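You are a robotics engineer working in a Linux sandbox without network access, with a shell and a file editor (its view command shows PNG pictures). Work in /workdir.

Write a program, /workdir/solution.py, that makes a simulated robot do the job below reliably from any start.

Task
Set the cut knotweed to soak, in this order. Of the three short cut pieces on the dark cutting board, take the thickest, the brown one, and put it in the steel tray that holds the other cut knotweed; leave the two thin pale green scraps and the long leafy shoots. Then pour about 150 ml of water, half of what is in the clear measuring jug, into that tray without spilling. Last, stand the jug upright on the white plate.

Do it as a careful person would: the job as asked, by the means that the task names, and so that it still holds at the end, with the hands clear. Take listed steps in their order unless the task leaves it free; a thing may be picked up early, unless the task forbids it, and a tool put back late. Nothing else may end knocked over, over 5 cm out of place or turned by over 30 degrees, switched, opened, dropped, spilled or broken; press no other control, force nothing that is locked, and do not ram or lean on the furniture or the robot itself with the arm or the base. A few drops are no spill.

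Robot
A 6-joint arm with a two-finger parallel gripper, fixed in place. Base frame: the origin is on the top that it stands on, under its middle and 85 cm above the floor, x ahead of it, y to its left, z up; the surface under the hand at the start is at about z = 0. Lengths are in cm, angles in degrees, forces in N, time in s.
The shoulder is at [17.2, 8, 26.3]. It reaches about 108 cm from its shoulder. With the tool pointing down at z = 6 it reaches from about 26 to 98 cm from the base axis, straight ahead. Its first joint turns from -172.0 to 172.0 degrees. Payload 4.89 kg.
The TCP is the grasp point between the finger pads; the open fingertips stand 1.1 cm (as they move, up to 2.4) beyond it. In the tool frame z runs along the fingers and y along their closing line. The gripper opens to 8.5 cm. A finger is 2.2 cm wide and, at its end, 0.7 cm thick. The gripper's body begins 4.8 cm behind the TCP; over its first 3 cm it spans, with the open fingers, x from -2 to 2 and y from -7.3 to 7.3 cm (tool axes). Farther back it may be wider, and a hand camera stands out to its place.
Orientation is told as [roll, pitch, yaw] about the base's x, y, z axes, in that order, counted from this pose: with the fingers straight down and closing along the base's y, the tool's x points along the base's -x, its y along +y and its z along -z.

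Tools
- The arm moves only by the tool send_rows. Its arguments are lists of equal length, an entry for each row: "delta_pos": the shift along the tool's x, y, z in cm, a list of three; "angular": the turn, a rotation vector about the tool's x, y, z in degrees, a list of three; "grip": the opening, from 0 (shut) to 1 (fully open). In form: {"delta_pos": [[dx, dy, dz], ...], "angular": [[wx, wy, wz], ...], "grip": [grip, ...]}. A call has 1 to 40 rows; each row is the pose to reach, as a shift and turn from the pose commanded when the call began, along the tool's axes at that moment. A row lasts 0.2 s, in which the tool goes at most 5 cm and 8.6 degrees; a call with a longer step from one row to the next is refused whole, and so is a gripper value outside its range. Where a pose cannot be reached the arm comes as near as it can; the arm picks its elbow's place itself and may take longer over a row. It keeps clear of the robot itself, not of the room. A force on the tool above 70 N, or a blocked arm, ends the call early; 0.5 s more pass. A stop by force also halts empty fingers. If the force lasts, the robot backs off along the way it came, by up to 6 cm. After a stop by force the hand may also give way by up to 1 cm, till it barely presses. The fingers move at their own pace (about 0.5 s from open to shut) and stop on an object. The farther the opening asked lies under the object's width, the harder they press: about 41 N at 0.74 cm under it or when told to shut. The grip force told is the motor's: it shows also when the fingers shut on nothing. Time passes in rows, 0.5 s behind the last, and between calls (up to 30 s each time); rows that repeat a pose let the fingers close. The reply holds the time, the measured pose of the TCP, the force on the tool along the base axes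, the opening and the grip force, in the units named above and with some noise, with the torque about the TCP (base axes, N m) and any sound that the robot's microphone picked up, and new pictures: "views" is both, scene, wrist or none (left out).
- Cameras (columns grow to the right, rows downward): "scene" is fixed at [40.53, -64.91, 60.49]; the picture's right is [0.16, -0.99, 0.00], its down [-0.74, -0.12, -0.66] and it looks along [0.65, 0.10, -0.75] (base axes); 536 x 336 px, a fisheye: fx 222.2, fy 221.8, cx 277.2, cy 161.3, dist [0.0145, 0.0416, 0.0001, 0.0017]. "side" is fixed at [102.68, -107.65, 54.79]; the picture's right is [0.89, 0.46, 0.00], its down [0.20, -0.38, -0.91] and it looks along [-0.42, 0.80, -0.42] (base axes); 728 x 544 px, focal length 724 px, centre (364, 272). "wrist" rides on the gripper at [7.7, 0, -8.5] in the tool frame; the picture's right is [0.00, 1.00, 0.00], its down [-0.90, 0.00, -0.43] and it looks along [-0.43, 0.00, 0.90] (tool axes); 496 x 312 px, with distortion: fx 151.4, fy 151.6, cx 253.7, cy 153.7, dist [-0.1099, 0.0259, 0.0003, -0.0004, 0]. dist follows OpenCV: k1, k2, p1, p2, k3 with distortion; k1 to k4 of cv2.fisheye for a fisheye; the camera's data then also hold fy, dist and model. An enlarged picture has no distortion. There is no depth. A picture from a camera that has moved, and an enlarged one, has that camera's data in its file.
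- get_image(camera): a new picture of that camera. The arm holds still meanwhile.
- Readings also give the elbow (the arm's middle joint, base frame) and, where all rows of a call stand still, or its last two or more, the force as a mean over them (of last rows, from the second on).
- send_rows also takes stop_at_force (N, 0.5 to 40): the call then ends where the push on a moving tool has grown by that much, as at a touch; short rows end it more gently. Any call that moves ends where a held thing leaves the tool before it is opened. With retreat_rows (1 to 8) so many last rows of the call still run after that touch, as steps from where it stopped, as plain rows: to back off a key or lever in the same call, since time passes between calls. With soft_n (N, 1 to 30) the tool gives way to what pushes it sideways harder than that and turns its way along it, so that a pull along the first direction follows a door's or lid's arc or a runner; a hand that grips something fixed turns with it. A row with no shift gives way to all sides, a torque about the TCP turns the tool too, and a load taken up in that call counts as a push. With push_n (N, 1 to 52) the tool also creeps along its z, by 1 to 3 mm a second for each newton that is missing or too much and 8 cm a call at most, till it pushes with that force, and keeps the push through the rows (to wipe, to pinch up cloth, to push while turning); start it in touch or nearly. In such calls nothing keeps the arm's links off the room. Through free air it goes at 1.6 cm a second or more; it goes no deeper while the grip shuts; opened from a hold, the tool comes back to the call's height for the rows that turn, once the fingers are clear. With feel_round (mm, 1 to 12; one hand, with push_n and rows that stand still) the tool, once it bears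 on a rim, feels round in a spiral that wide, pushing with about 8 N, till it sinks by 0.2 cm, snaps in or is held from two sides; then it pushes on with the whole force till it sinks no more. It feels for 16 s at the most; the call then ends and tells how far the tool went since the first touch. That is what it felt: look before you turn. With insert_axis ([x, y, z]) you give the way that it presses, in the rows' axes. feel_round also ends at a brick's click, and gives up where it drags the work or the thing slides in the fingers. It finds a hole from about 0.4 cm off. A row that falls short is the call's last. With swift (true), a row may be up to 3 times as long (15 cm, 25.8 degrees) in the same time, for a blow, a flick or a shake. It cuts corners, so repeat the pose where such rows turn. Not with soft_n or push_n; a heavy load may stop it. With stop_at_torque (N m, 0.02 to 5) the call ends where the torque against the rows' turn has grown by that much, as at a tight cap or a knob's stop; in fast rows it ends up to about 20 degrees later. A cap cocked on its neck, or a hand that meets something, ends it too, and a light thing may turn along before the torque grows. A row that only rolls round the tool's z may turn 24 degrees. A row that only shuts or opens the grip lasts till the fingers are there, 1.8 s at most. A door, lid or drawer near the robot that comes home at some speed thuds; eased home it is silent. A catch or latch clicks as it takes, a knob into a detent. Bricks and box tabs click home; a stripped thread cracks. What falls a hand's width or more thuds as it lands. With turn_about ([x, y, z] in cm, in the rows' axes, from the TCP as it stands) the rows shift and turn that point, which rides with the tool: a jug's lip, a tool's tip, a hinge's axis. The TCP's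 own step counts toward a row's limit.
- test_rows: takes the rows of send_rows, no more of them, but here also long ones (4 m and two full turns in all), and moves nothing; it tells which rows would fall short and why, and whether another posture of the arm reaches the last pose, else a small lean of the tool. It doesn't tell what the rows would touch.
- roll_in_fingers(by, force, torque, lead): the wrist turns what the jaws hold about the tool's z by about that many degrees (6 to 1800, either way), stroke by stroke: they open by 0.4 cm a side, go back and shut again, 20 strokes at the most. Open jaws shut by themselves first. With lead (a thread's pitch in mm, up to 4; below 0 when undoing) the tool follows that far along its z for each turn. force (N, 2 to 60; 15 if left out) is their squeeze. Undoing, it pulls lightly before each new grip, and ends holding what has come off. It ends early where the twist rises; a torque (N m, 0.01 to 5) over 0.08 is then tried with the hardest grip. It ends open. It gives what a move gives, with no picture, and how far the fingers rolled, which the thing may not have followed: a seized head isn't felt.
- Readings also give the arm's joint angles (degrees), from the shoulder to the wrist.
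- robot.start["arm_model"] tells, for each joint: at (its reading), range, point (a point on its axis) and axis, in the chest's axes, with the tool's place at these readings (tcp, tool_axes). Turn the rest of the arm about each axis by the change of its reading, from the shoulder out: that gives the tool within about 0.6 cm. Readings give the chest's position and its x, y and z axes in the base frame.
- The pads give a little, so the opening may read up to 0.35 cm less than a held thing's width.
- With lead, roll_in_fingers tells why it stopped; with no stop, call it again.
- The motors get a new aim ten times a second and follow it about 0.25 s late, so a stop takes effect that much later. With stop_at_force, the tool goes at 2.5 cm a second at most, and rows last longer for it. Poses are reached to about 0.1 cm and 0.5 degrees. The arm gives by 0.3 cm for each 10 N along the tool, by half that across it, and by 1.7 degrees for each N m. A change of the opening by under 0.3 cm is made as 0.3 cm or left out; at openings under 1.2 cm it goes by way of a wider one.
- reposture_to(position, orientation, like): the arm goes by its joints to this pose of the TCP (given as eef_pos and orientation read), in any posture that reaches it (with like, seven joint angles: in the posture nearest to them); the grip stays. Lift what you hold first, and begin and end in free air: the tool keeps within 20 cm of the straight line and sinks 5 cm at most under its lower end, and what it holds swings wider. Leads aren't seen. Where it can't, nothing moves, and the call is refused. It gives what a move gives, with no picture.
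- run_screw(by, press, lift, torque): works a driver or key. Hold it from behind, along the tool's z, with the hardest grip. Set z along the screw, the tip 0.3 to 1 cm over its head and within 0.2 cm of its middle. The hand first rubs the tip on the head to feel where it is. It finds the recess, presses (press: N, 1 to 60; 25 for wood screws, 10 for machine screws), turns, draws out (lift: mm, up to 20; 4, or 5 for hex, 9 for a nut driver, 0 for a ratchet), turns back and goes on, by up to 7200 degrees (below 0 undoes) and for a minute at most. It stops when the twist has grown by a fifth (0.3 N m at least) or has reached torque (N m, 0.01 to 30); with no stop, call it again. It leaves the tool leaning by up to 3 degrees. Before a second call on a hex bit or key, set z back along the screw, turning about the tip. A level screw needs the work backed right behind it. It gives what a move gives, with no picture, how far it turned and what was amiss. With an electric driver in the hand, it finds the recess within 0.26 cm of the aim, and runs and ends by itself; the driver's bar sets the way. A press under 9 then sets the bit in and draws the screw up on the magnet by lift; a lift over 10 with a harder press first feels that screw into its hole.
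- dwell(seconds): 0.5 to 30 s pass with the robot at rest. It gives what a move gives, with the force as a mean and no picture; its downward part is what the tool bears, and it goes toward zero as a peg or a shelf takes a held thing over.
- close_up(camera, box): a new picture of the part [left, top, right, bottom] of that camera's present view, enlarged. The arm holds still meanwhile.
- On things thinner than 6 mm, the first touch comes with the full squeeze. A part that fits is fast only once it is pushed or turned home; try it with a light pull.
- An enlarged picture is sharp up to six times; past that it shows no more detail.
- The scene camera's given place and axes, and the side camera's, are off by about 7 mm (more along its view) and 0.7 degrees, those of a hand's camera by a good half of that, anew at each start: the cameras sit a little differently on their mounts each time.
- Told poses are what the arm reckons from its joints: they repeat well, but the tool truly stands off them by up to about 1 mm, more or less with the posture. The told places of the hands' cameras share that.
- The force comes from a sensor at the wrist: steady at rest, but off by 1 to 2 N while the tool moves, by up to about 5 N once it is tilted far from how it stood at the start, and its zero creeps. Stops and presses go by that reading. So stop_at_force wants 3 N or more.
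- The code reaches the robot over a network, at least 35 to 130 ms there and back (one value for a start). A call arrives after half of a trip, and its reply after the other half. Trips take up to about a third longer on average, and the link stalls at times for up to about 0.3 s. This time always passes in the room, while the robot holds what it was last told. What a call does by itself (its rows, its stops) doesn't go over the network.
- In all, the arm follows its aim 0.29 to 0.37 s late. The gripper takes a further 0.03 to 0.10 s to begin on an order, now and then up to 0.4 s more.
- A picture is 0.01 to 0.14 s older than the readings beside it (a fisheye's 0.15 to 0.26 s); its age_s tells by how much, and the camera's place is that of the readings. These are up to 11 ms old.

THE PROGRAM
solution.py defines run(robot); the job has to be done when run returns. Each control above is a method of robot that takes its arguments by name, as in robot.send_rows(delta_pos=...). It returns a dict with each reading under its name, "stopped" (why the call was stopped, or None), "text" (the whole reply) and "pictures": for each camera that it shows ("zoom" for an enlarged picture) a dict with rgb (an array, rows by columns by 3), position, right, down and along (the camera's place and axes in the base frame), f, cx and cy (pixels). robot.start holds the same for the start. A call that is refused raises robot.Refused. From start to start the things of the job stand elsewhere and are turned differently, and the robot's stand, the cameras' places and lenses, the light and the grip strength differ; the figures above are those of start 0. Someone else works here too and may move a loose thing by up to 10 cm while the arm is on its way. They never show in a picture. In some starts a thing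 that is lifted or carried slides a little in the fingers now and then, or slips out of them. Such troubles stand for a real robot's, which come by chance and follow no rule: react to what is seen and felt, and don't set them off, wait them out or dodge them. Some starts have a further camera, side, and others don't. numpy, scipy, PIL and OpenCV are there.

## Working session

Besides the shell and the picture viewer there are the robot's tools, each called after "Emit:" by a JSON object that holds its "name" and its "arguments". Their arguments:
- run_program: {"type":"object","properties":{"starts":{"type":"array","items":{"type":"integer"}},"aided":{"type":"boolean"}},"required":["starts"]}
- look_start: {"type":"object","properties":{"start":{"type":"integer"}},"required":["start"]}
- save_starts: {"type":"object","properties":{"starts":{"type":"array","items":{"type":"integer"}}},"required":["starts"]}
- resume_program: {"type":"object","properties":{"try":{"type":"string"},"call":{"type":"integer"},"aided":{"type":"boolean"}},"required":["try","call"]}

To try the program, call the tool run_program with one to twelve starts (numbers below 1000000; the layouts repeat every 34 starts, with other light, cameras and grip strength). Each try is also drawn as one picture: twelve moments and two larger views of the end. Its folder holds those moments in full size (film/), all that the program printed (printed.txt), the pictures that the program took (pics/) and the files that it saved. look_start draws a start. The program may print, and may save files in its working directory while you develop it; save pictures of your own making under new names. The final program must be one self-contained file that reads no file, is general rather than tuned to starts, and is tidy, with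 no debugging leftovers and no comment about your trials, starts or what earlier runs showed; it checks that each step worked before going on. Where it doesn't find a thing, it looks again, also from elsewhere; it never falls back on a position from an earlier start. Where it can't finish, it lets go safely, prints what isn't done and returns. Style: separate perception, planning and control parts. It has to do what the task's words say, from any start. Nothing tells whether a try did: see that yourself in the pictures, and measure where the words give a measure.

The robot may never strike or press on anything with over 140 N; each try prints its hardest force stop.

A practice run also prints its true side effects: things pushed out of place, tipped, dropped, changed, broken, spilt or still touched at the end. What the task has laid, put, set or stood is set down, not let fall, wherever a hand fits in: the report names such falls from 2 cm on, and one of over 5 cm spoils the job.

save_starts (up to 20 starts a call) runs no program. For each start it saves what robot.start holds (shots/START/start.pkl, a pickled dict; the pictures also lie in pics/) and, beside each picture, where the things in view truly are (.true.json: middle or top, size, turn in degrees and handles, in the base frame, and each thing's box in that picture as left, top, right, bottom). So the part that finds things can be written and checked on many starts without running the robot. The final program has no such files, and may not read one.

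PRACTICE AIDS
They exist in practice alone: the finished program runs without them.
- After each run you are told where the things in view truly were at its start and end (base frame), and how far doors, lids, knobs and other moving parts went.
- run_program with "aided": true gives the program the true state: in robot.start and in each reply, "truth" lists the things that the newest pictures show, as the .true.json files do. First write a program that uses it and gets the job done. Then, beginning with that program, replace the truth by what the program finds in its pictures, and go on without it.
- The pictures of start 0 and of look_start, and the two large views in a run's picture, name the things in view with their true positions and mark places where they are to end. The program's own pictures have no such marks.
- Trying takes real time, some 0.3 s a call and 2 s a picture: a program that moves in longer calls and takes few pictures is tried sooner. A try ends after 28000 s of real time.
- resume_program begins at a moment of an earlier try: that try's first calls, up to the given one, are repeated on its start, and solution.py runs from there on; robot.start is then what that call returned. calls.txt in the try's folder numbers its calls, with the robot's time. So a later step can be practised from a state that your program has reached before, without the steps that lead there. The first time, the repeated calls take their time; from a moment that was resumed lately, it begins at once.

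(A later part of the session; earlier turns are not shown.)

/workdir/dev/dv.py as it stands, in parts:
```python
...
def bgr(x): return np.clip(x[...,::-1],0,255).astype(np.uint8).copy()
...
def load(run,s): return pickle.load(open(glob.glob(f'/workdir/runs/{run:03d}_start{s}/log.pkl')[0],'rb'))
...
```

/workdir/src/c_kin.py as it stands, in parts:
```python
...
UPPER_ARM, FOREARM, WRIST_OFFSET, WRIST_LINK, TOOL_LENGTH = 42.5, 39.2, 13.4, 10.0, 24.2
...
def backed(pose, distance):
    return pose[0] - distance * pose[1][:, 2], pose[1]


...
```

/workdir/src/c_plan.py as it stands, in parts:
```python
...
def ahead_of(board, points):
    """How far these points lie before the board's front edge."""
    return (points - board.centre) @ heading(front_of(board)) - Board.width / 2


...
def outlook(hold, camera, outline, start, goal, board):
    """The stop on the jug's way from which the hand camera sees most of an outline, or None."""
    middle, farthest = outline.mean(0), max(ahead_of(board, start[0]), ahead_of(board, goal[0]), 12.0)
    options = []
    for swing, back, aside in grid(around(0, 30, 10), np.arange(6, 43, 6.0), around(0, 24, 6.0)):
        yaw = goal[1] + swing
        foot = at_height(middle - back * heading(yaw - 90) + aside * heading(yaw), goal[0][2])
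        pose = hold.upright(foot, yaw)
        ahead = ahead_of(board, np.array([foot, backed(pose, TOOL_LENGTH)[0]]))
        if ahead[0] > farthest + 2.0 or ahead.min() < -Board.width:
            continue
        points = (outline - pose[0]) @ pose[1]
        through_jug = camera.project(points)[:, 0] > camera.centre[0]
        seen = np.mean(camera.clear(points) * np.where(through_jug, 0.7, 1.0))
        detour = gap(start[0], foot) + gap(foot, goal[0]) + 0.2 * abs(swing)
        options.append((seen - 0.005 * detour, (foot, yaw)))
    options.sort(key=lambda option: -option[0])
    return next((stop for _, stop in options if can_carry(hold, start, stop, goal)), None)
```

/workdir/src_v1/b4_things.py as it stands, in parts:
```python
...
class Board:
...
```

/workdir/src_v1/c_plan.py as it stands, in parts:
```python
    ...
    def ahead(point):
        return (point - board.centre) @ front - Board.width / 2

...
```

```bash
cd /workdir && cat src/b3_jug.py src/b4_things.py
```

```text
class Jug:
    """The measuring jug's shape. Origin under its axis, x toward the handle, spout toward -x."""

    height, rim_radius, foot_radius = 14.54, 5.85, 4.92
    floor, wall = 0.4, 0.14
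    spout_reach, spout_width, spout_dip = 1.25, 14.0, 0.03
    handle_reach, handle_top, handle_bend, handle_end, handle_draw = 9.63, 13.4, 2.0, 3.3, 0.21
    handle_half_width, handle_half_thickness = 1.12, 0.58

    @classmethod
    def radius(cls, z):
        return cls.foot_radius + (cls.rim_radius + cls.wall / 2 - cls.foot_radius) * z / cls.height

    @classmethod
    def rim(cls):
        a = np.r_[np.arange(-180, -130, 2.5), np.arange(-130, 130, 5), np.arange(130, 180, 2.5)]
        spout = np.exp(-0.5 * ((180 - np.abs(a)) / cls.spout_width) ** 2)
        radius = cls.rim_radius + cls.spout_reach * spout
        return np.stack([radius * np.cos(np.radians(a)), radius * np.sin(np.radians(a)),
                         cls.height - cls.spout_dip * spout], 1)

    @classmethod
    def handle_line(cls):
        reach, top, bend = cls.handle_reach, cls.handle_top, cls.handle_bend
        a = np.radians(np.arange(10, 90, 12))
        x = np.r_[np.linspace(6.2, reach - bend, 4), reach - bend + bend * np.sin(a),
                  np.linspace(reach, reach - cls.handle_draw, 16)]
        z = np.r_[np.full(4, top), top - bend + bend * np.cos(a),
                  np.linspace(top - bend, cls.handle_end, 16)]
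        return np.stack([x, 0 * x, z], 1)

    @classmethod
    def handle_outline(cls, eyes):
        """The handle's two edges as seen from each of these points: points and tangents."""
        line = cls.handle_line()
        tangent = tangents_of(line, closed=False)
        thin = np.stack([-tangent[:, 2], 0 * line[:, 0], tangent[:, 0]], 1) * cls.handle_half_thickness
        wide = np.array([0.0, cls.handle_half_width, 0.0])
        sight = line - eyes[:, None]
        a = (sight * thin).sum(-1) / cls.handle_half_thickness ** 2
        b = sight @ wide / cls.handle_half_width ** 2
        offset = (b[..., None] * thin - a[..., None] * wide) / np.hypot(a, b)[..., None]
        return np.concatenate([line + offset, line - offset], 1), np.vstack([tangent, tangent])

    @classmethod
    def side_outline(cls, eyes):
        """The body's two edges as seen from each of these points: points and tangents."""
        z = np.linspace(0.8, 10.5, 14)
        flare = (cls.radius(1.0) - cls.radius(0.0))
        facing = np.arctan2(eyes[:, 1], eyes[:, 0])[:, None]
        spread = np.arccos(np.clip(cls.radius(eyes[:, 2]) / np.hypot(eyes[:, 0], eyes[:, 1]), -1, 1))
        a = facing + spread[:, None] * np.repeat([1, -1], len(z))
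        z = np.tile(z, 2)
        radius = cls.radius(z) - 0.05
        return (np.stack([radius * np.cos(a), radius * np.sin(a), z + 0 * a], -1),
                np.stack([flare * np.cos(a), flare * np.sin(a), 1 + 0 * a], -1))

    @classmethod
    def near_foot(cls, eyes):
        a = np.arctan2(eyes[:, 1], eyes[:, 0])[:, None] + np.radians(np.linspace(-70, 70, 24))
        return (np.stack([cls.foot_radius * np.cos(a), cls.foot_radius * np.sin(a), 0.2 + 0 * a], -1),
                np.stack([-np.sin(a), np.cos(a), 0 * a], -1))

    @classmethod
    def water_line(cls, eyes, levels, spread):
        """The water's edge, `spread` to either side of its farthest point from each eye."""
        a = np.arctan2(-eyes[:, 1], -eyes[:, 0])[:, None] + np.radians(np.linspace(-spread, spread, 40))
        radius = (cls.radius(levels) - cls.wall)[:, None]
        return (np.stack([radius * np.cos(a), radius * np.sin(a), levels[:, None] + 0 * a], -1),
                np.stack([-np.sin(a), np.cos(a), 0 * a], -1))

    @classmethod
    def volume(cls, level):
        low, high = cls.radius(cls.floor) - cls.wall, cls.radius(level) - cls.wall
        return float(np.pi * (level - cls.floor) * (low * low + low * high + high * high) / 3)

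    def __init__(self, pose):
        """`pose`: x, y, yaw, water level, the foot's height, and the leans about x and y."""
        self.pose = np.asarray(pose, float)
        self.foot, self.yaw = at_height(pose, pose[4]), float(pose[2])
        self.axes = self.rotations(self.pose[None])[0]
        self.water = self.volume(pose[3])

    @staticmethod
    def rotations(poses):
        return Rotation.from_euler("xyz", poses[:, [5, 6, 2]], degrees=True).as_matrix()


def jug_evidence(edges, trials, parts):
    """Mean evidence for the named parts, for rows of jug poses."""
    feet, axes = trials[:, None, [0, 1, 4]], Jug.rotations(trials)
    to_base = axes.transpose(0, 2, 1)
    total = {part: 0.0 for part in parts}
    for edge in edges:
        offsets = edge.view.position - feet
        eyes = (offsets @ axes)[:, 0]
        for part in parts:
            if part in ("water", "far_water"):
                points, tangents = Jug.water_line(offsets[:, 0], trials[:, 3], 176 if part == "water" else 85)
                points = points + (trials[:, 3, None] * (axes[:, :, 2] - UP))[:, None]
            else:
                if part == "rim":
                    points, tangents = Jug.rim(), tangents_of(Jug.rim())
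                else:
                    points, tangents = {"handle": Jug.handle_outline, "sides": Jug.side_outline,
                                        "foot": Jug.near_foot}[part](eyes)
                points, tangents = points @ to_base, tangents @ to_base
            total[part] = total[part] + edge.along(points + feet, tangents).mean(1) / len(edges)
    return total


def jug_score(edges, **weights):
    def score(trials):
        evidence = jug_evidence(edges, trials, weights)
        return sum(weights[part] * evidence[part] for part in weights) / sum(weights.values())
    return score


def whole_jug_score(edges):
    return jug_score(edges, far_water=0.4, sides=0.5, foot=0.3, rim=1.0, handle=1.0)


def fit_jug(edges, guess, search, foot):
    """The jug standing at height `foot` within `search` of `guess`, or None."""
    trials = grid(around(guess[0], search, 0.3), around(guess[1], search, 0.3), [0.0],
                  np.arange(1.0, 6.6, 0.5), [foot], [0.0], [0.0])
    values = scores_of(jug_score(edges, water=1.0), trials)
    round_parts = jug_score(edges, water=1.0, sides=0.5, rim=0.5)
    tops = [climb(round_parts, trials[k], [0.2, 0.2, 0, 0.2, 0, 0, 0], 2) for k in np.argsort(-values)[:6]]
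    x, y, _, level = max(tops, key=lambda top: top[1])[0][:4]
    trials = grid([x], [y], np.arange(-180, 180, 2.0), [level], [foot], [0.0], [0.0])
    values = jug_score(edges, rim=1.5, handle=1.0)(trials)
    peaks = np.flatnonzero(values == ndimage.maximum_filter1d(values, 9, mode="wrap"))
    tops = [climb(whole_jug_score(edges), trials[k], [0.12, 0.12, 1.5, 0.12, 0, 0, 0], 3)
            for k in peaks[np.argsort(-values[peaks])][:3]]
    pose, value = max(tops, key=lambda top: top[1])
    rival = max((other for place, other in tops if abs(wrap(place[2] - pose[2])) > 8), default=0.0)
    note('jug',pose[:5],value,rival,Jug.volume(pose[3]))
    return Jug(pose) if value > 0.3 and value > rival + 0.025 else None


def fit_held_jug(edges, expected, pinch):
    """The jug in the hand, which may have slid and swung about the point `pinch`, or None."""
    arm = expected.axes.T @ (expected.foot - pinch)

    def poses(changes):
        trials = np.tile(expected.pose, (len(changes), 1))
        trials[:, [5, 6, 2]] += changes[:, 3:6]
        trials[:, [0, 1, 4]] = pinch + changes[:, :3] @ expected.axes.T + Jug.rotations(trials) @ arm
        return trials

    body = jug_score(edges, sides=1.0, foot=0.6, rim=1.0, handle=1.0)

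    def score(changes):
        return body(poses(changes)) - 0.1 * changes[:, 0] ** 2 - 0.002 * changes[:, 5] ** 2

    trials = grid([0.0], around(0, 0.4, 0.2), np.arange(-2.4, 0.5, 0.2), around(0, 12, 1.0),
                  around(0, 3, 1.0), [0.0])
    values = scores_of(score, trials)
    tops = [climb(score, trials[k], [0.08, 0.1, 0.1, 0.6, 0.6, 0.8], 3) for k in np.argsort(-values)[:3]]
    change, value = max(tops, key=lambda top: top[1])
    trials = np.repeat(poses(change[None]), 280, 0)
    trials[:, 3] = np.linspace(0.9, 6.5, len(trials))
    held = Jug(trials[np.argmax(jug_score(edges, water=1.0, far_water=1.0)(trials))])
    note('held',change,value,held.water)
    return held if value > 0.2 else None


def jug_stayed(view, jug):
    """Whether the view shows the jug where it was."""
    pose, value = climb(whole_jug_score([Edges(view)]), jug.pose, [0.1, 0.1, 0, 0, 0, 0, 0], 2)
    note('jug stayed',(pose-jug.pose)[:3],value)
    return value > 0.2 and gap(pose, jug.pose) < 0.5


def outline_score(edges, outline):
    """Scores rows of x, y, yaw by the edges that the views show along a level outline."""
    tangents = tangents_of(outline)

    def score(trials):
        points, along = placed(outline, trials), placed(tangents, trials * [0, 0, 1])
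        return np.mean([edge.along(points, along).mean(1) for edge in edges], 0)
    return score


def brighter_inside(views, outline, pose, margin):
    """From -1, darker just inside an outline than just outside all round, to 1, brighter."""
    inward = np.cross(UP, tangents_of(outline))
    rings = placed(np.stack([outline + margin * inward, outline - margin * inward]), np.array([pose] * 2))
    steps = []
    for view in views:
        inside, outside = np.log(grey(view.sample(view.rgb, rings)) + 8.0)
        steps.append(np.tanh((inside - outside) / 0.1) * view.clear(rings).all(0))
    return float(np.mean(steps))


def yellowness(rgb):
    """High on knotweed; low on grey, white and reddish brown."""
    red, green, blue = np.moveaxis(np.log(rgb + 6.0), -1, 0)
    return (green - blue) - 0.5 * (red - green)


class Board:
    length, width, top = 44.0, 27.0, 1.9
    outline = rounded_rectangle(length, width, 0.3) + top * UP

    def __init__(self, pose):
        self.centre, self.yaw = at_height(pose, self.top), float(pose[2])

    def local(self, points):
        return (np.asarray(points, float) - self.centre) @ turn(UP, self.yaw)

    def outside(self, points):
        """How far these points lie outside the board's edge, 0 if over it."""
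        beyond = np.abs(self.local(points)[..., :2]) - [self.length / 2, self.width / 2]
        return np.linalg.norm(np.maximum(beyond, 0), axis=-1)


def find_board(views, centre, half):
    """The dark rectangle with knotweed on it, or None."""
    score = outline_score([Edges(view) for view in views], Board.outline)
    face = grid(around(0, 20, 0.5), around(0, 12, 0.5), [Board.top + 0.7])
    best, best_value = None, 0.55
    for guess in find_outline(views[0], Board.outline, centre, half, np.arange(-90, 90, 2.0), 8):
        pose, value = climb(score, guess, [0.4, 0.4, 1.0])
        value -= 0.4 * brighter_inside(views, Board.outline, pose, 1.5)
        colour = yellowness(views[0].sample(views[0].rgb, placed(face, pose[None])))
        if value > best_value and np.percentile(colour, 95) - np.median(colour) > 0.1:
            best, best_value = Board(pose), value
    note('board',best and best.centre,best_value)
    return best


class Tray:
    """The steel tray. Its pose is x, y, yaw, the rim's height, and its two slopes."""

    length, width, corner, depth = 23.5, 19.6, 3.2, 2.7
    floor_length, floor_width = 19.5, 15.5
    rim = rounded_rectangle(length, width, corner)
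    inner_rim = rounded_rectangle(length - 1.1, width - 1.1, corner - 0.55)

    def __init__(self, pose):
        self.pose = np.asarray(pose, float)
        self.axes = self.rotations(self.pose[None])[0]
        self.centre = at_height(pose, pose[3])

    @staticmethod
    def rotations(poses):
        return Rotation.from_euler("xyz", poses[:, [4, 5, 2]], degrees=True).as_matrix()

    def floor_point(self, x, y):
        return self.centre + self.axes @ [x, y, -self.depth]

    def local(self, points):
        return (np.asarray(points, float) - self.centre) @ self.axes

    def covers(self, points, margin=0.0):
        local = np.abs(self.local(points))
        return (local[..., 0] < self.length / 2 + margin) & (local[..., 1] < self.width / 2 + margin)


def tray_score(edges):
    model = np.vstack([Tray.rim, Tray.inner_rim])
    tangents = np.vstack([tangents_of(Tray.rim), tangents_of(Tray.inner_rim)])

    def score(trials):
        axes = Tray.rotations(trials).transpose(0, 2, 1)
        points = model @ axes + trials[:, None, [0, 1, 3]]
        return np.mean([edge.along(points, tangents @ axes).mean(1) for edge in edges], 0)
    return score


def fit_tray(edges, guesses):
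    """The tray near any of the level guesses (x, y, yaw), or None."""
    score = tray_score(edges)
    tops = []
    for x, y, yaw in guesses:
        trials = grid(around(x, 1.2, 0.6), around(y, 1.2, 0.6), around(yaw, 2.0, 2.0),
                      [2.8, 3.4, 4.0], [-8.0, -4.0, 0.0, 4.0, 8.0], [0.0])
        values = scores_of(score, trials)
        tops += [climb(score, trials[k], [0.3, 0.3, 1.0, 0.3, 2.0, 2.0], 3) for k in np.argsort(-values)[:2]]
    pose, value = max(tops, key=lambda top: top[1])
    note('tray',pose,value)
    return Tray(pose) if value > 0.35 else None


def tray_contents(view, tray):
    """Points of the tray's floor (its own x and y) that knotweed lies on."""
    spots = np.stack(np.meshgrid(around(0, 9.0, 0.2), around(0, 7.0, 0.2), [0.7 - Tray.depth]), -1)[:, :, 0]
    colour = blur(yellowness(view.sample(view.rgb, tray.centre + spots @ tray.axes.T)), 1.2)
    covered = ndimage.binary_opening(colour > np.percentile(colour, 45) + 0.05, np.ones((3, 3)))
    return spots[covered][:, :2]


def tray_stayed(view, tray):
    """Whether the view shows the tray's rim where it was."""
    pose, value = climb(tray_score([Edges(view)]), tray.pose, [0.2, 0.2, 0, 0, 0, 0], 2)
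    note('tray stayed',gap(pose,tray.pose),value)
    return value > 0.15 and gap(pose, tray.pose) < 0.8


class Plate:
    radius, rim_height, floor = 9.93, 1.95, 0.65
    outline = circle(radius, rim_height)


def find_plate(views, centre, half):
    """The middle of the white disc that all the views show at one place, or None."""
    score = outline_score([Edges(view) for view in views], Plate.outline)
    best, best_value = None, 0.45
    for view in views:
        for guess in find_outline(view, Plate.outline, centre, half, [0.0], 5):
            pose, value = climb(score, guess, [0.4, 0.4, 0.0])
            value += 0.3 * brighter_inside(views, Plate.outline, pose, 1.0)
            if value > best_value:
                best, best_value = at_height(pose, 0.0), value
    note('plate',best,best_value)
    return best


def ring_mean(image, seen, inner, outer):
    """The mean of what is seen between two radii (pixels) around each pixel, and the share seen."""
    steps = np.arange(-int(outer), int(outer) + 1)
    radius = np.hypot(*np.meshgrid(steps, steps))
    kernel = ((radius >= inner) & (radius <= outer)).astype(np.float32)
    share, total = (cv2.filter2D(part.astype(np.float32), -1, kernel / kernel.sum(),
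                                 borderType=cv2.BORDER_CONSTANT) for part in (seen, image * seen))
    return total / np.maximum(share, 1e-3), share


def spot_water(views, centre, half, allowed, count=3):
    """Places where the views agree on a blue-grey disc of the jug's size, the plainest first."""
    contrasts, shares = [], []
    for view in views:
        plane = Map(view, centre, half, 3.5, 2.0)
        red, green, blue = np.moveaxis(np.log(blur(plane.rgb, 0.7) + 6.0), -1, 0)
        tint, light = 0.5 * (green + blue) - red, grey(plane.rgb)
        usual = np.median(light[plane.seen])
        tint = np.clip(tint - np.median(tint[plane.seen]), -0.02, 0.25)
        lit = (light > 0.4 * usual) & (light < 1.25 * usual)
        disc, share = ring_mean(tint * lit, plane.seen, 0.0, 4.5 * plane.scale)
        ring, _ = ring_mean(tint, plane.seen, 6.5 * plane.scale, 10.0 * plane.scale)
        contrasts.append(np.where(share > 0.6, disc - ring, np.inf))
        shares.append(share > 0.6)
    contrast = np.min(contrasts, 0) * np.where(np.sum(shares, 0) > 1, 1.0, 0.5)
    contrast[~(np.any(shares, 0) & allowed(plane.points))] = 0.0
    rows, cols = np.nonzero((contrast == ndimage.maximum_filter(contrast, 21)) & (contrast > 0.02))
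    order = np.argsort(-contrast[rows, cols])[:count]
    note('water',plane.points[rows[order], cols[order],:2].tolist(),contrast[rows, cols][order])
    return [at_height(plane.points[rows[k], cols[k]], 0.0) for k in order]


class Piece:
    """The thick cut piece: its middle, and the direction of its length."""

    length, thickness = 4.9, 1.42

    def __init__(self, centre, yaw):
        self.centre, self.yaw = np.asarray(centre, float), float(yaw)


def piece_score(plane, plant):
    """Scores rows of x, y, yaw by how well a bar of the piece's size fits a map of plant colour."""
    half_length, half_width = Piece.length / 2, Piece.thickness / 2
    along, across = np.linspace(-1, 1, 13) * (half_length - 0.15), np.linspace(-1, 1, 5) * (half_width - 0.12)
    parts = [grid(along, across, [0.0])]
    parts += [grid([side * (half_length + 0.25), side * (half_length + 0.6)], across, [0.0]) for side in (1, -1)]
    parts += [grid(along, [side * (half_width + 0.22), side * (half_width + 0.45)], [0.0]) for side in (1, -1)]

    def score(trials):
        pixels = [plane.pixel(placed(part, trials)).astype(np.float32) for part in parts]
        bar, *around_it = (cv2.remap(plant, p[..., 0], p[..., 1], cv2.INTER_LINEAR).mean(1) for p in pixels)
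        ends, sides = np.sort(around_it[:2], 0), np.sort(around_it[2:], 0)
        return bar - 0.6 * ends[1] - 0.3 * ends[0] - 0.25 * sides[1] - 0.5 * sides[0]
    return score


def find_piece(view, centre, half, z, allowed):
    """The thick piece lying at height z, among the places that `allowed` accepts, or None."""
    plane = Map(view, centre, half, z, 8.0)
    colour = yellowness(blur(plane.rgb, 0.8))
    usable = plane.seen & allowed(plane.points)
    if usable.sum() < 100:
        return None
    plant = np.clip((colour - np.median(colour[usable]) - 0.05) / 0.27, 0, 1) * plane.seen
    score = piece_score(plane, plant.astype(np.float32))
    spots = plane.points[::2, ::2][(usable & (blur(plant, 2.0) > 0.55))[::2, ::2]]
    if not len(spots):
        return None
    yaws = np.arange(0, 180, 10.0)
    trials = np.c_[np.repeat(spots[:, :2], len(yaws), 0), np.tile(yaws, len(spots))]
    values = scores_of(score, trials)
    pose, value = climb(score, trials[np.argmax(values)], [0.1, 0.1, 3.0])
    note('piece',pose,value, values[np.hypot(*(trials[:,:2]-pose[:2]).T)>3].max(initial=0))
    return Piece(at_height(pose, z), pose[2]) if value > 0.55 else None
```

```bash
cd /workdir && cat src/b1_calib.py src/b2_edges.py dev/exp_b.py dev/dv.py dev/sl.py dev/plan_all.py
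```

```text
# ======================================================================================
# Perception
# ======================================================================================

def blur(image, sigma):
    return cv2.GaussianBlur(image, (0, 0), sigma)


def grey(rgb):
    return rgb.mean(axis=-1)


def peak_offset(before, peak, after):
    """Where the parabola through three neighbouring samples has its top."""
    curve = np.minimum(before - 2 * peak + after, -1e-9)
    return np.clip(0.5 * (before - after) / curve, -0.5, 0.5)


def match_patches(views, centre, z):
    """Tracks of small patches through the views: a list of {view index: pixel}."""
    maps = [Map(view, centre, 24.0, z, 8.0) for view in views]
    images = [blur(m.rgb - blur(m.rgb, 10.0), 0.9) for m in maps]
    half, reach = 8, 18
    usable = [cv2.erode(m.seen.astype(np.uint8), np.ones((2 * half + 7,) * 2), borderValue=0)
              for m in maps]
    margin = half + reach
    mask = np.zeros_like(usable[0])
    mask[margin:-margin, margin:-margin] = usable[0][margin:-margin, margin:-margin]
    corners = cv2.goodFeaturesToTrack(grey(images[0]), 250, 0.004, 7, mask=mask, blockSize=7)
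    tracks = []
    for x, y in ([] if corners is None else corners.reshape(-1, 2).astype(int)):
        patch = images[0][y - half:y + half + 1, x - half:x + half + 1]
        track = {0: views[0].project(maps[0].point([x, y]))}
        for k in range(1, len(views)):
            area = images[k][y - margin:y + margin + 1, x - margin:x + margin + 1]
            fit = cv2.matchTemplate(area, patch, cv2.TM_CCOEFF_NORMED)
            row, col = np.unravel_index(np.argmax(fit), fit.shape)
            if (fit[row, col] < 0.72 or min(row, col) == 0 or max(row, col) == 2 * reach
                    or not usable[k][y + row - reach, x + col - reach]):
                continue
            found = [x + col - reach + peak_offset(*fit[row, col - 1:col + 2]),
                     y + row - reach + peak_offset(*fit[row - 1:row + 2, col])]
            track[k] = views[k].project(maps[k].point(found))
        if len(track) >= 3:
            tracks.append(track)
    return tracks


def ray_misses(views, pixels, used):
    """For each track, the point nearest to its rays and each ray's miss, scaled to 30 cm."""
    rays = np.stack([view.rays(pixels[:, k]) for k, view in enumerate(views)], 1)
    origins = np.array([view.position for view in views])
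    across = (np.eye(3) - rays[..., :, None] * rays[..., None, :]) * used[..., None, None]
    points = np.linalg.solve(across.sum(1) + 1e-9 * np.eye(3),
                             np.einsum("tkij,kj->ti", across, origins)[..., None])[..., 0]
    offsets = points[:, None] - origins
    offsets *= 30.0 / np.linalg.norm(offsets, axis=-1, keepdims=True)
    return points, np.einsum("tkij,tkj->tki", across, offsets)


def calibrate_mount(views, centre):
    """How the hand camera truly sits, from views of one still scene. None if they don't tell."""
    mount = np.zeros(6)
    for _ in range(2):
        for view in views:
            view.set_mount(mount)
        tracks = match_patches(views, centre, 3.0)
        if len(tracks) < 20:
            return None
        used = np.array([[k in track for k in range(len(views))] for track in tracks])
        pixels = np.array([[track.get(k, track[0]) for k in range(len(views))] for track in tracks])

        def misses(trial):
            for view in views:
                view.set_mount(trial)
            return ray_misses(views, pixels, used)[1]

        def cost(trial):
            return np.r_[misses(trial).ravel(), 0.03 * trial]

        for limit in (0.8, 0.3, 0.14):
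            mount = least_squares(cost, mount, loss="soft_l1", f_scale=limit / 5, bounds=(-2.5, 2.5)).x
            good = np.linalg.norm(misses(mount), axis=-1).max(1) < limit
            if good.sum() < 15:
                return None
            pixels, used = pixels[good], used[good]
    return mount


class Edges:
    """How plainly a view shows a line or step in any given direction, whatever its contrast."""

    def __init__(self, view, fine=0.8, spread=1.3):
        self.view = view
        image = blur(np.sqrt(view.rgb + 8.0), fine)
        light = grey(image)[..., None]
        image = np.concatenate([light, 0.7 * blur(image - light, 1.0)], -1)
        gx = cv2.Sobel(image, cv2.CV_32F, 1, 0)
        gy = cv2.Sobel(image, cv2.CV_32F, 0, 1)
        xx, yy, xy = (blur(p.sum(-1), spread) for p in (gx * gx, gy * gy, gx * gy))
        energy = xx + yy
        size = 2 * int(round(2 * spread)) + 1
        scale = cv2.dilate(energy, np.ones((size, size))) + 2.5 * np.percentile(energy, 30) + 1e-4
        self.field = np.stack([(xx - yy) / scale, 2 * xy / scale], -1).astype(np.float32)

    def along(self, points, tangents):
        """The evidence, -1 to 1, at points of 3-D curves (two leading axes); 0 where unseen."""
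        pixels = self.view.project(points)
        step = self.view.project(points + 0.05 * tangents) - pixels
        dx, dy = step[..., 0], step[..., 1]
        pixels = pixels.astype(np.float32)
        field = cv2.remap(self.field, pixels[..., 0], pixels[..., 1], cv2.INTER_LINEAR)
        evidence = (field[..., 0] * (dy * dy - dx * dx) - field[..., 1] * 2 * dx * dy)
        return evidence / (dx * dx + dy * dy + 1e-12) * self.view.clear(points)


def tangents_of(points, closed=True):
    ahead = (np.roll(points, -1, -2) - np.roll(points, 1, -2)) if closed else np.gradient(points, axis=-2)
    return ahead / np.maximum(np.linalg.norm(ahead, axis=-1, keepdims=True), 1e-9)


def rounded_rectangle(length, width, radius, spacing=0.5):
    a = np.linspace(0, 2 * np.pi, 400, endpoint=False) + 1e-3
    corners = np.stack([np.sign(np.cos(a)) * (length / 2 - radius) + radius * np.cos(a),
                        np.sign(np.sin(a)) * (width / 2 - radius) + radius * np.sin(a), 0 * a], 1)
    corners = np.vstack([corners, corners[:1]])
    run = np.r_[0, np.cumsum(np.linalg.norm(np.diff(corners, axis=0), axis=1))]
    return np.stack([np.interp(np.arange(0, run[-1], spacing), run, c) for c in corners.T], 1)


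def placed(points, poses):
    """Model points at each of the poses (rows that begin x, y, yaw): poses by points by 3."""
    a = np.radians(poses[:, 2:3])
    cos, sin = np.cos(a), np.sin(a)
    x, y, z = points[..., 0], points[..., 1], points[..., 2]
    return np.stack([poses[:, 0:1] + cos * x - sin * y, poses[:, 1:2] + sin * x + cos * y,
                     z + 0 * cos], -1)


def grid(*axes):
    return np.stack(np.meshgrid(*axes, indexing="ij"), -1).reshape(-1, len(axes))


def around(middle, half, step):
    count = int(round(half / step))
    return middle + step * np.arange(-count, count + 1)


def scores_of(score, trials):
    return np.concatenate([score(trials[k:k + 1000]) for k in range(0, len(trials), 1000)])


def climb(score, start, steps, rounds=4):
    """The nearest top of `score` (rows of parameters in, values out), and its value."""
    best, steps = np.asarray(start, float), np.asarray(steps, float)
    free = np.flatnonzero(steps)
    unit = np.eye(len(best))[free]
    moves = np.vstack([0 * unit[0], unit, -unit]
                      + [s * unit[i] + t * unit[j] for i in range(len(free)) for j in range(i)
                         for s in (1, -1) for t in (1, -1)])
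    value = -np.inf
    for level in range(rounds):
        for _ in range(25):
            trials = best + moves * steps / 2 ** level
            values = score(trials)
            top = int(np.argmax(values))
            best, value = trials[top], float(values[top])
            if top == 0:
                break
    return best, value


def find_outline(view, outline, centre, half, yaws, count=4):
    """The likeliest places (x, y, yaw) of a level outline near `centre`, the best first."""
    plane = Map(view, centre, half, outline[:, 2].mean(), 2.5)
    image = blur(np.log(plane.rgb + 8.0), 0.8)
    gx, gy = cv2.Sobel(image, cv2.CV_32F, 1, 0), cv2.Sobel(image, cv2.CV_32F, 0, 1)
    xx, yy, xy = (blur(p.sum(-1), 0.9) for p in (gx * gx, gy * gy, gx * gy))
    seen = cv2.erode(plane.seen.astype(np.uint8), np.ones((5, 5)))
    scale = seen / (xx + yy + 0.06)
    field = [((xx - yy) * scale).astype(np.float32), (2 * xy * scale).astype(np.float32)]
    reach = int(np.hypot(outline[:, 0], outline[:, 1]).max() * plane.scale) + 2
    best = np.full(seen.shape, -1.0)
    best_yaw = np.zeros(seen.shape)
    for yaw in yaws:
        points = outline @ turn(UP, yaw).T
        dx, dy = tangents_of(points)[:, :2].T
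        cols, rows = np.round(points[:, :2] * plane.scale + reach).astype(int).T
        total = 0
        for channel, weights in zip(field, (dy * dy - dx * dx, -2 * dx * dy)):
            kernel = np.zeros((2 * reach + 1,) * 2, np.float32)
            np.add.at(kernel, (rows, cols), weights / len(points))
            total = total + cv2.filter2D(channel, -1, kernel, borderType=cv2.BORDER_CONSTANT)
        best_yaw[total > best] = yaw
        best = np.maximum(best, total)
    rows, cols = np.nonzero(best == ndimage.maximum_filter(best, 9))
    order = np.argsort(-best[rows, cols])[:count]
    return [np.r_[plane.points[rows[k], cols[k], :2], best_yaw[rows[k], cols[k]]] for k in order]



def side_grasp(foot,yaw,hand=1,pitch=0.0):
    d=heading(yaw-90*hand)
    axes=turn(d,-hand*1.5)@turn(np.cross(UP,d),pitch)@np.stack([UP,np.cross(d,UP),d],1)
    return foot+9.6*heading(yaw)+10.2*UP,axes
def line(a,b,step,ts=6.0,ease=False):
    rv=to_rotvec(b[1]@a[1].T); n=max(1,int(np.ceil(max(np.linalg.norm(b[0]-a[0])/step,np.linalg.norm(rv)/ts)*(1.57 if ease else 1))))
    S=np.arange(1,n+1)/n
    if ease: S=(1-np.cos(np.pi*S))/2
    return [(a[0]+s*(b[0]-a[0]),from_rotvec(s*rv)@a[1]) for s in S]+[b]
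def ori(axes): return Rotation.from_matrix(axes@TOOL_DOWN.T).as_euler('xyz',degrees=True).tolist()
def run(robot):
    arm=Arm(robot); job=Job(arm)
    T=lambda n:_truth(robot.get_image(camera='scene'),n) or _truth(robot.get_image(camera='wrist'),n)
    arm.look_from(np.array([68,-60,0.]),140,30,40)
    t=_truth(robot.get_image(camera='wrist'),'measuring jug')
    ax=np.array(t['centre'])-1.35*heading(t['yaw']); jug=Jug([ax[0],ax[1],t['yaw'],4.3,0,0,0])
    az=bearing(jug.foot-ARM_AXIS)
    hand=min((1,-1),key=lambda h:abs(wrap(jug.yaw-90*h-az)))
    g=side_grasp(jug.foot,jug.yaw,hand,PITCH); d=g[1][:,2]
    hover=(g[0]-9*d+16*UP,g[1])
    q=solve_arm(*hover,-1)[0]; note('hand',hand,q,solve_arm(*g,-1))
    try:
        arm.take_reading(robot.reposture_to(position=hover[0].tolist(),orientation=ori(hover[1]),like=[q[0],q[1],0,*q[2:]]))
        note('direct',arm.reading['text'][:500])
    except robot.Refused as e:
        note('refused',str(e)[:300])
        a=np.array([q[0],20,80,60,25,0]); b=a*[1,1,1,1,-1,1]
        arm.follow(path_by_joints(arm.pose,tool_pose_of(a)))
        p=tool_pose_of(b)
        arm.take_reading(robot.reposture_to(position=p[0].tolist(),orientation=ori(p[1]),like=[b[0],b[1],0,*b[2:]]))
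        note('staged',arm.reading['text'][:500])
        arm.follow(path_by_joints(arm.pose,hover,-1))
    def go(p,step=3,op=None,ease=False,**k):
        P=line(arm.pose,p,step,ease=ease); r=arm.follow(P,None if op is None else [op/8.5]*len(P),**k)
        note('go',r,arm.pose[0]-p[0],arm.reading['ft_force'],arm.reading['torque'],arm.opening,arm.reading['grip_force']); return r
    go((g[0]-9*d,g[1]),op=2.6); arm.look()
    go(g,0.4,stop_at_force=5); arm.look(); robot.close_up(camera='scene',box=[200,100,536,336])
    arm.set_opening(2.0,1.4,0,0); note('gripped',arm.opening,arm.reading['grip_force'],arm.reading['ft_force'])
    job.hold=h=Hold(arm.pose,jug)
    go(h.upright(jug.foot+8*UP,jug.yaw),1.0,ease=True); arm.look()
    for k in range(4):
        go(h.upright(np.array([64,-24,8.]),-20+90*hand),2.0,ease=True)
        if k%2==0:
            for tl in (45,0): go(h.tool_pose(np.array([64,-24,12.]),turn(UP,-20+90*hand)@turn([0,1,0],-tl)),2.0,ease=True)
        go(h.upright(jug.foot+8*UP,jug.yaw),2.0,ease=True)
    go(h.upright(jug.foot+3*UP,jug.yaw),1.0)
    go(h.upright(jug.foot-1*UP,jug.yaw),0.16,stop_at_force=4)
    arm.set_opening(1.5,2.0,2.6); job.hold=None
    go((arm.pose[0]-9*d,arm.pose[1]),1.0); arm.look()
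PITCH=0.0
import sys,pickle,glob,time
sys.path.insert(0,'/workdir')
from mont import mont
for f in sorted(glob.glob('/workdir/src/[a-c]*.py')): exec(compile(open(f).read(),f,'exec'))
np.set_printoptions(precision=2,suppress=True,linewidth=170)
def tr(L,name,upto=None):
    out=None
    for e in L[:upto]:
        T=e.get('truth') or []; T=T['things'] if isinstance(T,dict) else T
        for t in T:
            if t['name']==name: out=t
    return out
def bgr(x): return np.clip(x[...,::-1],0,255).astype(np.uint8).copy()
def gimg(x,lo,hi): return np.repeat(np.clip((x-lo)/(hi-lo)*255,0,255).astype(np.uint8)[...,None],3,2)
def dots(im,uv,col=(0,0,255),k=1):
    for u in np.asarray(uv).reshape(-1,2)*k+(k-1)/2:
        x,y=int(round(u[0])),int(round(u[1]))
        if 0<=x<im.shape[1] and 0<=y<im.shape[0]: im[y,x]=col
    return im
def load(run,s): return pickle.load(open(glob.glob(f'/workdir/runs/{run:03d}_start{s}/log.pkl')[0],'rb'))
def note(*a): print(*a)
def jug_curves(view,j):
    eye=((view.position-j.foot)@j.axes)[None]
    P=[Jug.rim(),Jug.handle_outline(eye)[0][0],Jug.side_outline(eye)[0][0],Jug.near_foot(eye)[0][0]]
    P=np.vstack(P)@j.axes.T+j.foot
    W=Jug.water_line((view.position-j.foot)[None],j.pose[3:4],176)[0][0]+j.foot+j.pose[3]*(j.axes[:,2]-UP)
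    return np.vstack([P,W])
def show(view,P,k=2,gain=1.0):
    im=cv2.resize(bgr(view.rgb*gain),None,fx=k,fy=k,interpolation=cv2.INTER_CUBIC)
    for u,c in zip(view.project(P)*k+(k-1)/2,view.clear(P)): cv2.circle(im,(int(round(u[0])),int(round(u[1]))),1,(0,0,255) if c else (255,0,0),-1)
    return im
def mount_of(run,s):
    l=[x for x in open(f'/workdir/runs/{run:03d}_start{s}/notes.txt') if ' mount ' in x][-1]
    return np.array(l.split('[')[2].split(']')[0].split(),float)
def true_jug(e,level=4.35):
    t=tr([e],'measuring jug'); ax=np.array(t['centre'])-1.35*heading(t['yaw'])
    return Jug([ax[0],ax[1],t['yaw'],level,ax[2]-7.27,0,0])
import sys,re,glob
import numpy as np
for d in sys.argv[1:]:
    print('==',d); last=None
    for l in open(f'/workdir/runs/{d}/notes.txt'):
        m=re.match(r'\[(\d+) (\d+)\]\s+f z(\S+) \[(.*?)\] tilt (\S+) vs (\S+) yaw (\S+) open (\S+)',l)
        if m:
            v=np.array([float(x) for x in m[4].split()])
            if last is None or np.abs(v-last).max()>0.28: print('  ',m[1],'t',m[2],'z',m[3],v,'tilt',m[5],m[6],'yaw',m[7],'open',m[8]); last=v
        elif re.search(r'gripped|down|STOP|reach|shift|Trouble| jug \[|refused|Error',l): print(l.strip()[:150])
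exec(open('/workdir/dev/dv.py').read())
def note(*a): pass
P=pickle.load(open('dev/layouts.pkl','rb'))
S=pickle.load(open('shots/0/start.pkl','rb')); cam=View(S['pictures']['wrist'],None,1.0).in_frame((np.array(S['eef_pos']),TOOL_DOWN))
for s,T in enumerate(P):
    t=T['measuring jug']; ax=np.array(t['centre'])-1.35*heading(t['yaw']); jug=Jug([ax[0],ax[1],t['yaw'],4.3,0,0,0])
    plate=at_height(T['side plate']['centre'],0); tc=np.array(T['steel tray']['centre'])
    board=Board([tc[0]-14.6,tc[1]+-11.2,-50.6]); tray=Tray([tc[0],tc[1],-52.5,4,-8,0])
    t0=time.time(); msg='direct'
    if not handle_in_reach(jug.foot,jug.yaw,board):
        pl=plan_shift(jug,board,plate)
        if pl is None: print(s,'NONE'); continue
        g,lift,place,angle=pl; msg='shift %.1f d%.0f a%.0f lean%.0f'%(lift,gap(place,jug.foot),angle,np.linalg.norm(yaw_and_lean(*g)[1]))
        jug=Jug([place[0],place[1],jug.yaw+angle,4.3,0,0,0])
    g=handle_grasp(jug.foot,jug.yaw); h=Hold(g,jug); py=pour_yaw(h,tray,board)
    ps=(h.jug_at(pour_pose(h,tray,py,0)).foot,py); rim=tray.centre+Tray.rim@tray.axes.T; o=outlook(h,cam,rim,(at_height(jug.foot,8),jug.yaw),ps,board)
    y=standing_yaw(at_height(plate,.65),board); pg=(at_height(plate,8),y); o2=outlook(h,cam,Plate.outline+plate,ps,pg,board)
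    def f(o,pts):
        if o is None: return None
        p=h.upright(*o); q=(pts-p[0])@p[1]; return '(%.0f %.0f d%.0f seen %.2f free %.2f)'%(*o[0][:2],wrap(o[1]-90),cam.clear(q).mean(),(cam.clear(q)&(cam.project(q)[:,0]<254)).mean())
    print(s,msg,'| d',round(wrap(jug.yaw-90)),'pour d',round(wrap(py-90)),f(o,rim),'plate d',round(wrap(y-90)),f(o2,Plate.outline+plate),'%.1fs'%(time.time()-t0))
```

```bash
cd /workdir && ls runs | tail -12 && cat mont.py && cat > dev/q1.py <<'E'
exec(open('/workdir/dev/dv.py').read())
import os
d=sorted(glob.glob('/workdir/runs/*_start49'))[-1]; print(d)
L=pickle.load(open(d+'/log.pkl','rb'))
P=[e for e in L if e['pic'] is not None and e['pic']['rgb'].shape[1]==496]
print(len(P),[e['name'] for e in P])
ims=[cv2.resize(bgr(np.asarray(P[k]['pic']['rgb'])),None,fx=1.4,fy=1.4) for k in (1,2,4,7)]
cv2.imwrite('v/a.png',np.vstack([np.hstack(ims[:2]),np.hstack(ims[2:])]))
E
python3 dev/q1.py
```

```text
013_start56
014_start51
014_start55
015_start55
016_start49
016_start51
016_start71
016_start73
016_start74
016_start76
017_start56
018_start55
import sys,cv2,numpy as np
def mont(files,out,cols,scale=1.0,labels=None):
    ims=[cv2.imread(f) if isinstance(f,str) else f for f in files]
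    ims=[cv2.resize(i,None,fx=scale,fy=scale,interpolation=cv2.INTER_AREA if scale<1 else cv2.INTER_CUBIC) for i in ims]
    h=max(i.shape[0] for i in ims); w=max(i.shape[1] for i in ims)
    rows=(len(ims)+cols-1)//cols
    M=np.zeros((rows*h,cols*w,3),np.uint8)
    for k,i in enumerate(ims):
        i=i.copy()
        if labels: cv2.putText(i,str(labels[k]),(3,14),0,0.5,(0,255,255),1)
        M[k//cols*h:k//cols*h+i.shape[0],k%cols*w:k%cols*w+i.shape[1]]=i
    cv2.imwrite(out,M)
if __name__=='__main__':
    mont(sys.argv[4:],sys.argv[1],int(sys.argv[2]),float(sys.argv[3]),[f[-22:] for f in sys.argv[4:]])
/workdir/runs/016_start49
22 ['2', '3', '6', '8', '12', '13', '15', '21', '27', '33', '39', '45', '51', '57', '63', '69', '75', '81', '87', '93', '99', '103']
```

View /workdir/v/a.png

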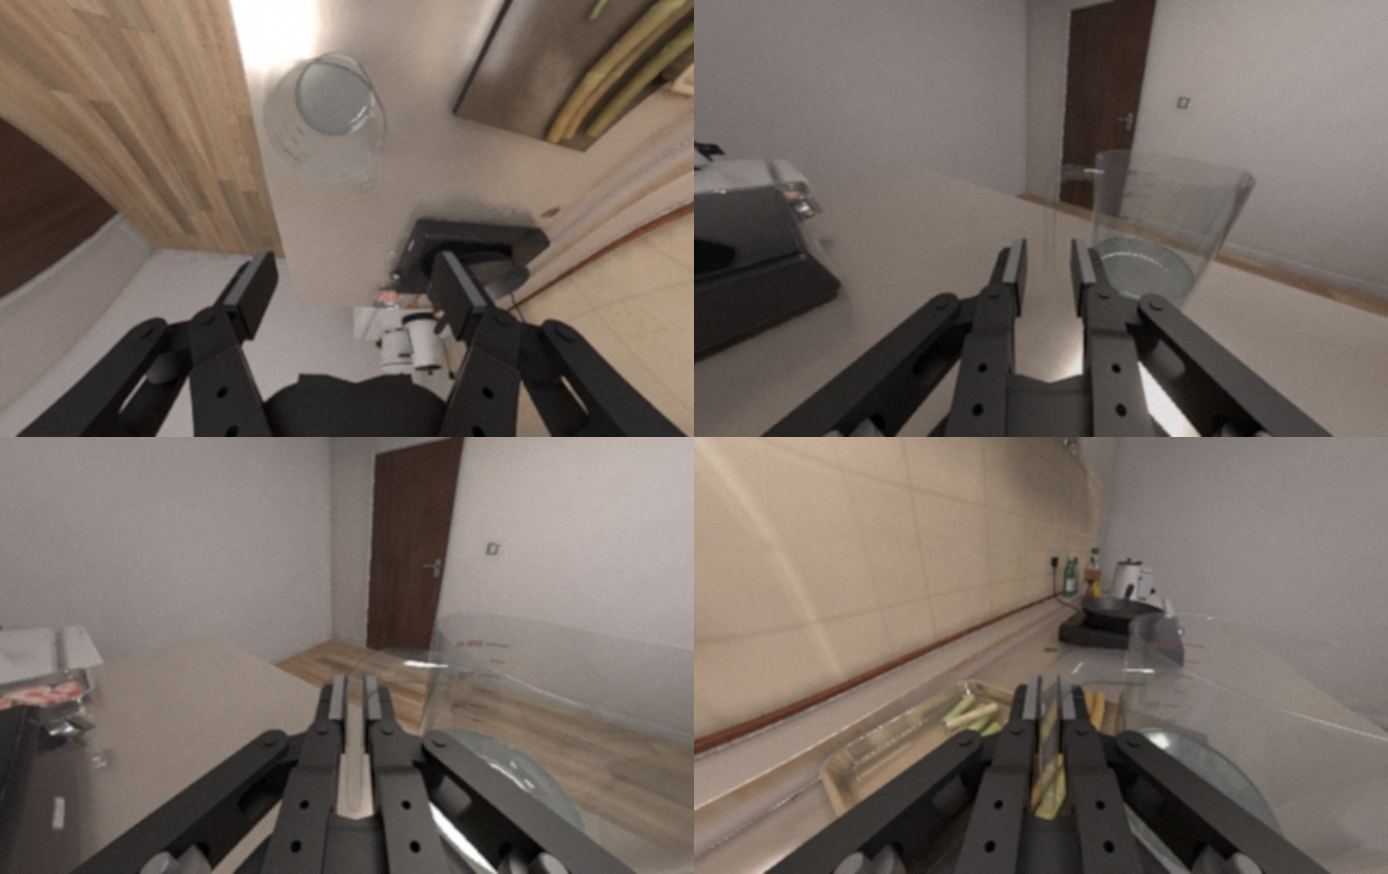

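```bash
cd /workdir && python3 - <<'E'
import re
p='src/c_plan.py'; s=open(p).read()
s=s.replace("seen - 0.005 * detour","seen - 0.009 * detour").replace("np.where(through_jug, 0.7, 1.0)","np.where(through_jug, 0.6, 1.0)")
open(p,'w').write(s)
E
python3 dev/plan_all.py | cut -d'|' -f2 | cat -n | awk 'NR%2==1'
```

```text
     1	 d -25 pour d 24 (59 -25 d4 seen 0.40 free 0.40) plate d -73 (60 -17 d-73 seen 1.00 free 0.00) 0.4s
     3	 d -25 pour d 24 (50 -28 d-6 seen 0.71 free 0.71) plate d -52 (68 -31 d-52 seen 1.00 free 0.00) 0.2s
     5	 d -85 pour d 24 (50 -28 d-6 seen 0.71 free 0.71) plate d -62 (59 -22 d-62 seen 1.00 free 0.00) 0.3s
     7	 d -48 pour d 24 (59 -25 d4 seen 0.40 free 0.40) plate d -79 (53 -13 d-69 seen 1.00 free 0.00) 0.2s
     9	 d -22 pour d 24 (59 -25 d4 seen 0.40 free 0.40) plate d -62 (57 -19 d-62 seen 1.00 free 0.00) 0.4s
    11	 d -75 pour d 24 (57 -29 d4 seen 0.46 free 0.46) plate d -59 (57 -15 d-59 seen 1.00 free 0.00) 0.6s
    13	 d -21 pour d 24 (57 -29 d4 seen 0.46 free 0.46) plate d -60 (57 -16 d-60 seen 1.00 free 0.00) 0.3s
    15	 d -21 pour d 24 (50 -28 d-6 seen 0.71 free 0.71) plate d -74 (57 -16 d-74 seen 1.00 free 0.00) 0.5s
    17	 d -18 pour d 24 (57 -29 d4 seen 0.46 free 0.46) plate d -77 (47 -5 d-57 seen 0.66 free 0.00) 0.3s
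    19	 d -30 pour d 24 (59 -25 d4 seen 0.40 free 0.40) plate d -57 (62 -23 d-57 seen 1.00 free 0.00) 0.3s
    21	 d -60 pour d 24 (50 -28 d-6 seen 0.71 free 0.71) plate d -64 (57 -21 d-64 seen 1.00 free 0.00) 0.3s
    23	 d -44 pour d 29 (58 -23 d9 seen 0.39 free 0.39) plate d -80 (51 -12 d-70 seen 1.00 free 0.00) 0.7s
    25	 d -34 pour d 24 (57 -29 d4 seen 0.46 free 0.46) plate d -78 (46 -7 d-58 seen 1.00 free 0.00) 0.3s
    27	 d -25 pour d 24 (57 -29 d4 seen 0.46 free 0.46) plate d -53 (59 -16 d-53 seen 1.00 free 0.00) 0.3s
    29	 d -75 pour d 24 (50 -28 d-6 seen 0.71 free 0.71) plate d -76 (52 -9 d-66 seen 1.00 free 0.00) 0.3s
    31	 d -57 pour d 24 (57 -29 d4 seen 0.46 free 0.46) plate d -69 (54 -9 d-59 seen 1.00 free 0.00) 0.3s
    33	 d -55 pour d 24 (57 -29 d4 seen 0.46 free 0.46) plate d -60 (59 -19 d-60 seen 1.00 free 0.00) 0.2s
```

```bash
cd /workdir && python3 - <<'E'
p='src/c_plan.py'; s=open(p).read()
s=s.replace("seen - 0.009 * detour","seen - 0.004 * detour")
s=s.replace("""        ahead = ahead_of(board, np.array([foot, backed(pose, TOOL_LENGTH)[0]]))
        if ahead[0] > farthest + 2.0 or ahead.min() < -Board.width:
            continue
""","""        if not (-0.6 * Board.width < ahead_of(board, foot) < farthest + 2.0
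                and ahead_of(board, backed(pose, TOOL_LENGTH)[0]) > -Board.width):
            continue
""")
open(p,'w').write(s)
E
python3 dev/plan_all.py | cut -d'|' -f2 | cat -n | awk 'NR%3==1'; python3 dev/plan_all.py | grep -c None
```

```text
     1	 d -25 pour d 24 (59 -25 d4 seen 0.40 free 0.40) plate d -73 (60 -17 d-73 seen 1.00 free 0.00) 0.5s
     4	 d -16 pour d 24 (57 -29 d4 seen 0.46 free 0.46) plate d -83 (40 -3 d-53 seen 1.00 free 0.00) 0.5s
     7	 d -48 pour d 24 (59 -25 d4 seen 0.40 free 0.40) plate d -79 (53 -13 d-69 seen 1.00 free 0.00) 0.3s
    10	 d -49 pour d 24 (50 -28 d-6 seen 0.71 free 0.71) plate d -60 (58 -17 d-60 seen 1.00 free 0.00) 0.4s
    13	 d -21 pour d 24 (57 -29 d4 seen 0.46 free 0.46) plate d -60 (57 -16 d-60 seen 1.00 free 0.00) 0.4s
    16	 d -70 pour d 24 (50 -28 d-6 seen 0.71 free 0.71) plate d -82 (45 -8 d-62 seen 1.00 free 0.00) 0.3s
    19	 d -30 pour d 24 (59 -25 d4 seen 0.40 free 0.40) plate d -57 (62 -23 d-57 seen 1.00 free 0.00) 0.4s
    22	 d -24 pour d 24 (50 -28 d-6 seen 0.71 free 0.71) plate d -81 (41 -3 d-51 seen 1.00 free 0.00) 0.3s
    25	 d -34 pour d 24 (57 -29 d4 seen 0.46 free 0.46) plate d -78 (46 -7 d-58 seen 1.00 free 0.00) 0.4s
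    28	 d -71 pour d 24 (57 -29 d4 seen 0.46 free 0.46) plate d -78 (51 -10 d-68 seen 1.00 free 0.00) 0.5s
    31	 d -57 pour d 24 (57 -29 d4 seen 0.46 free 0.46) plate d -69 (54 -9 d-59 seen 1.00 free 0.00) 0.4s
    34	 d -26 pour d 24 (50 -28 d-6 seen 0.71 free 0.71) plate d -68 (56 -18 d-68 seen 1.00 free 0.00) 0.5s
0
```

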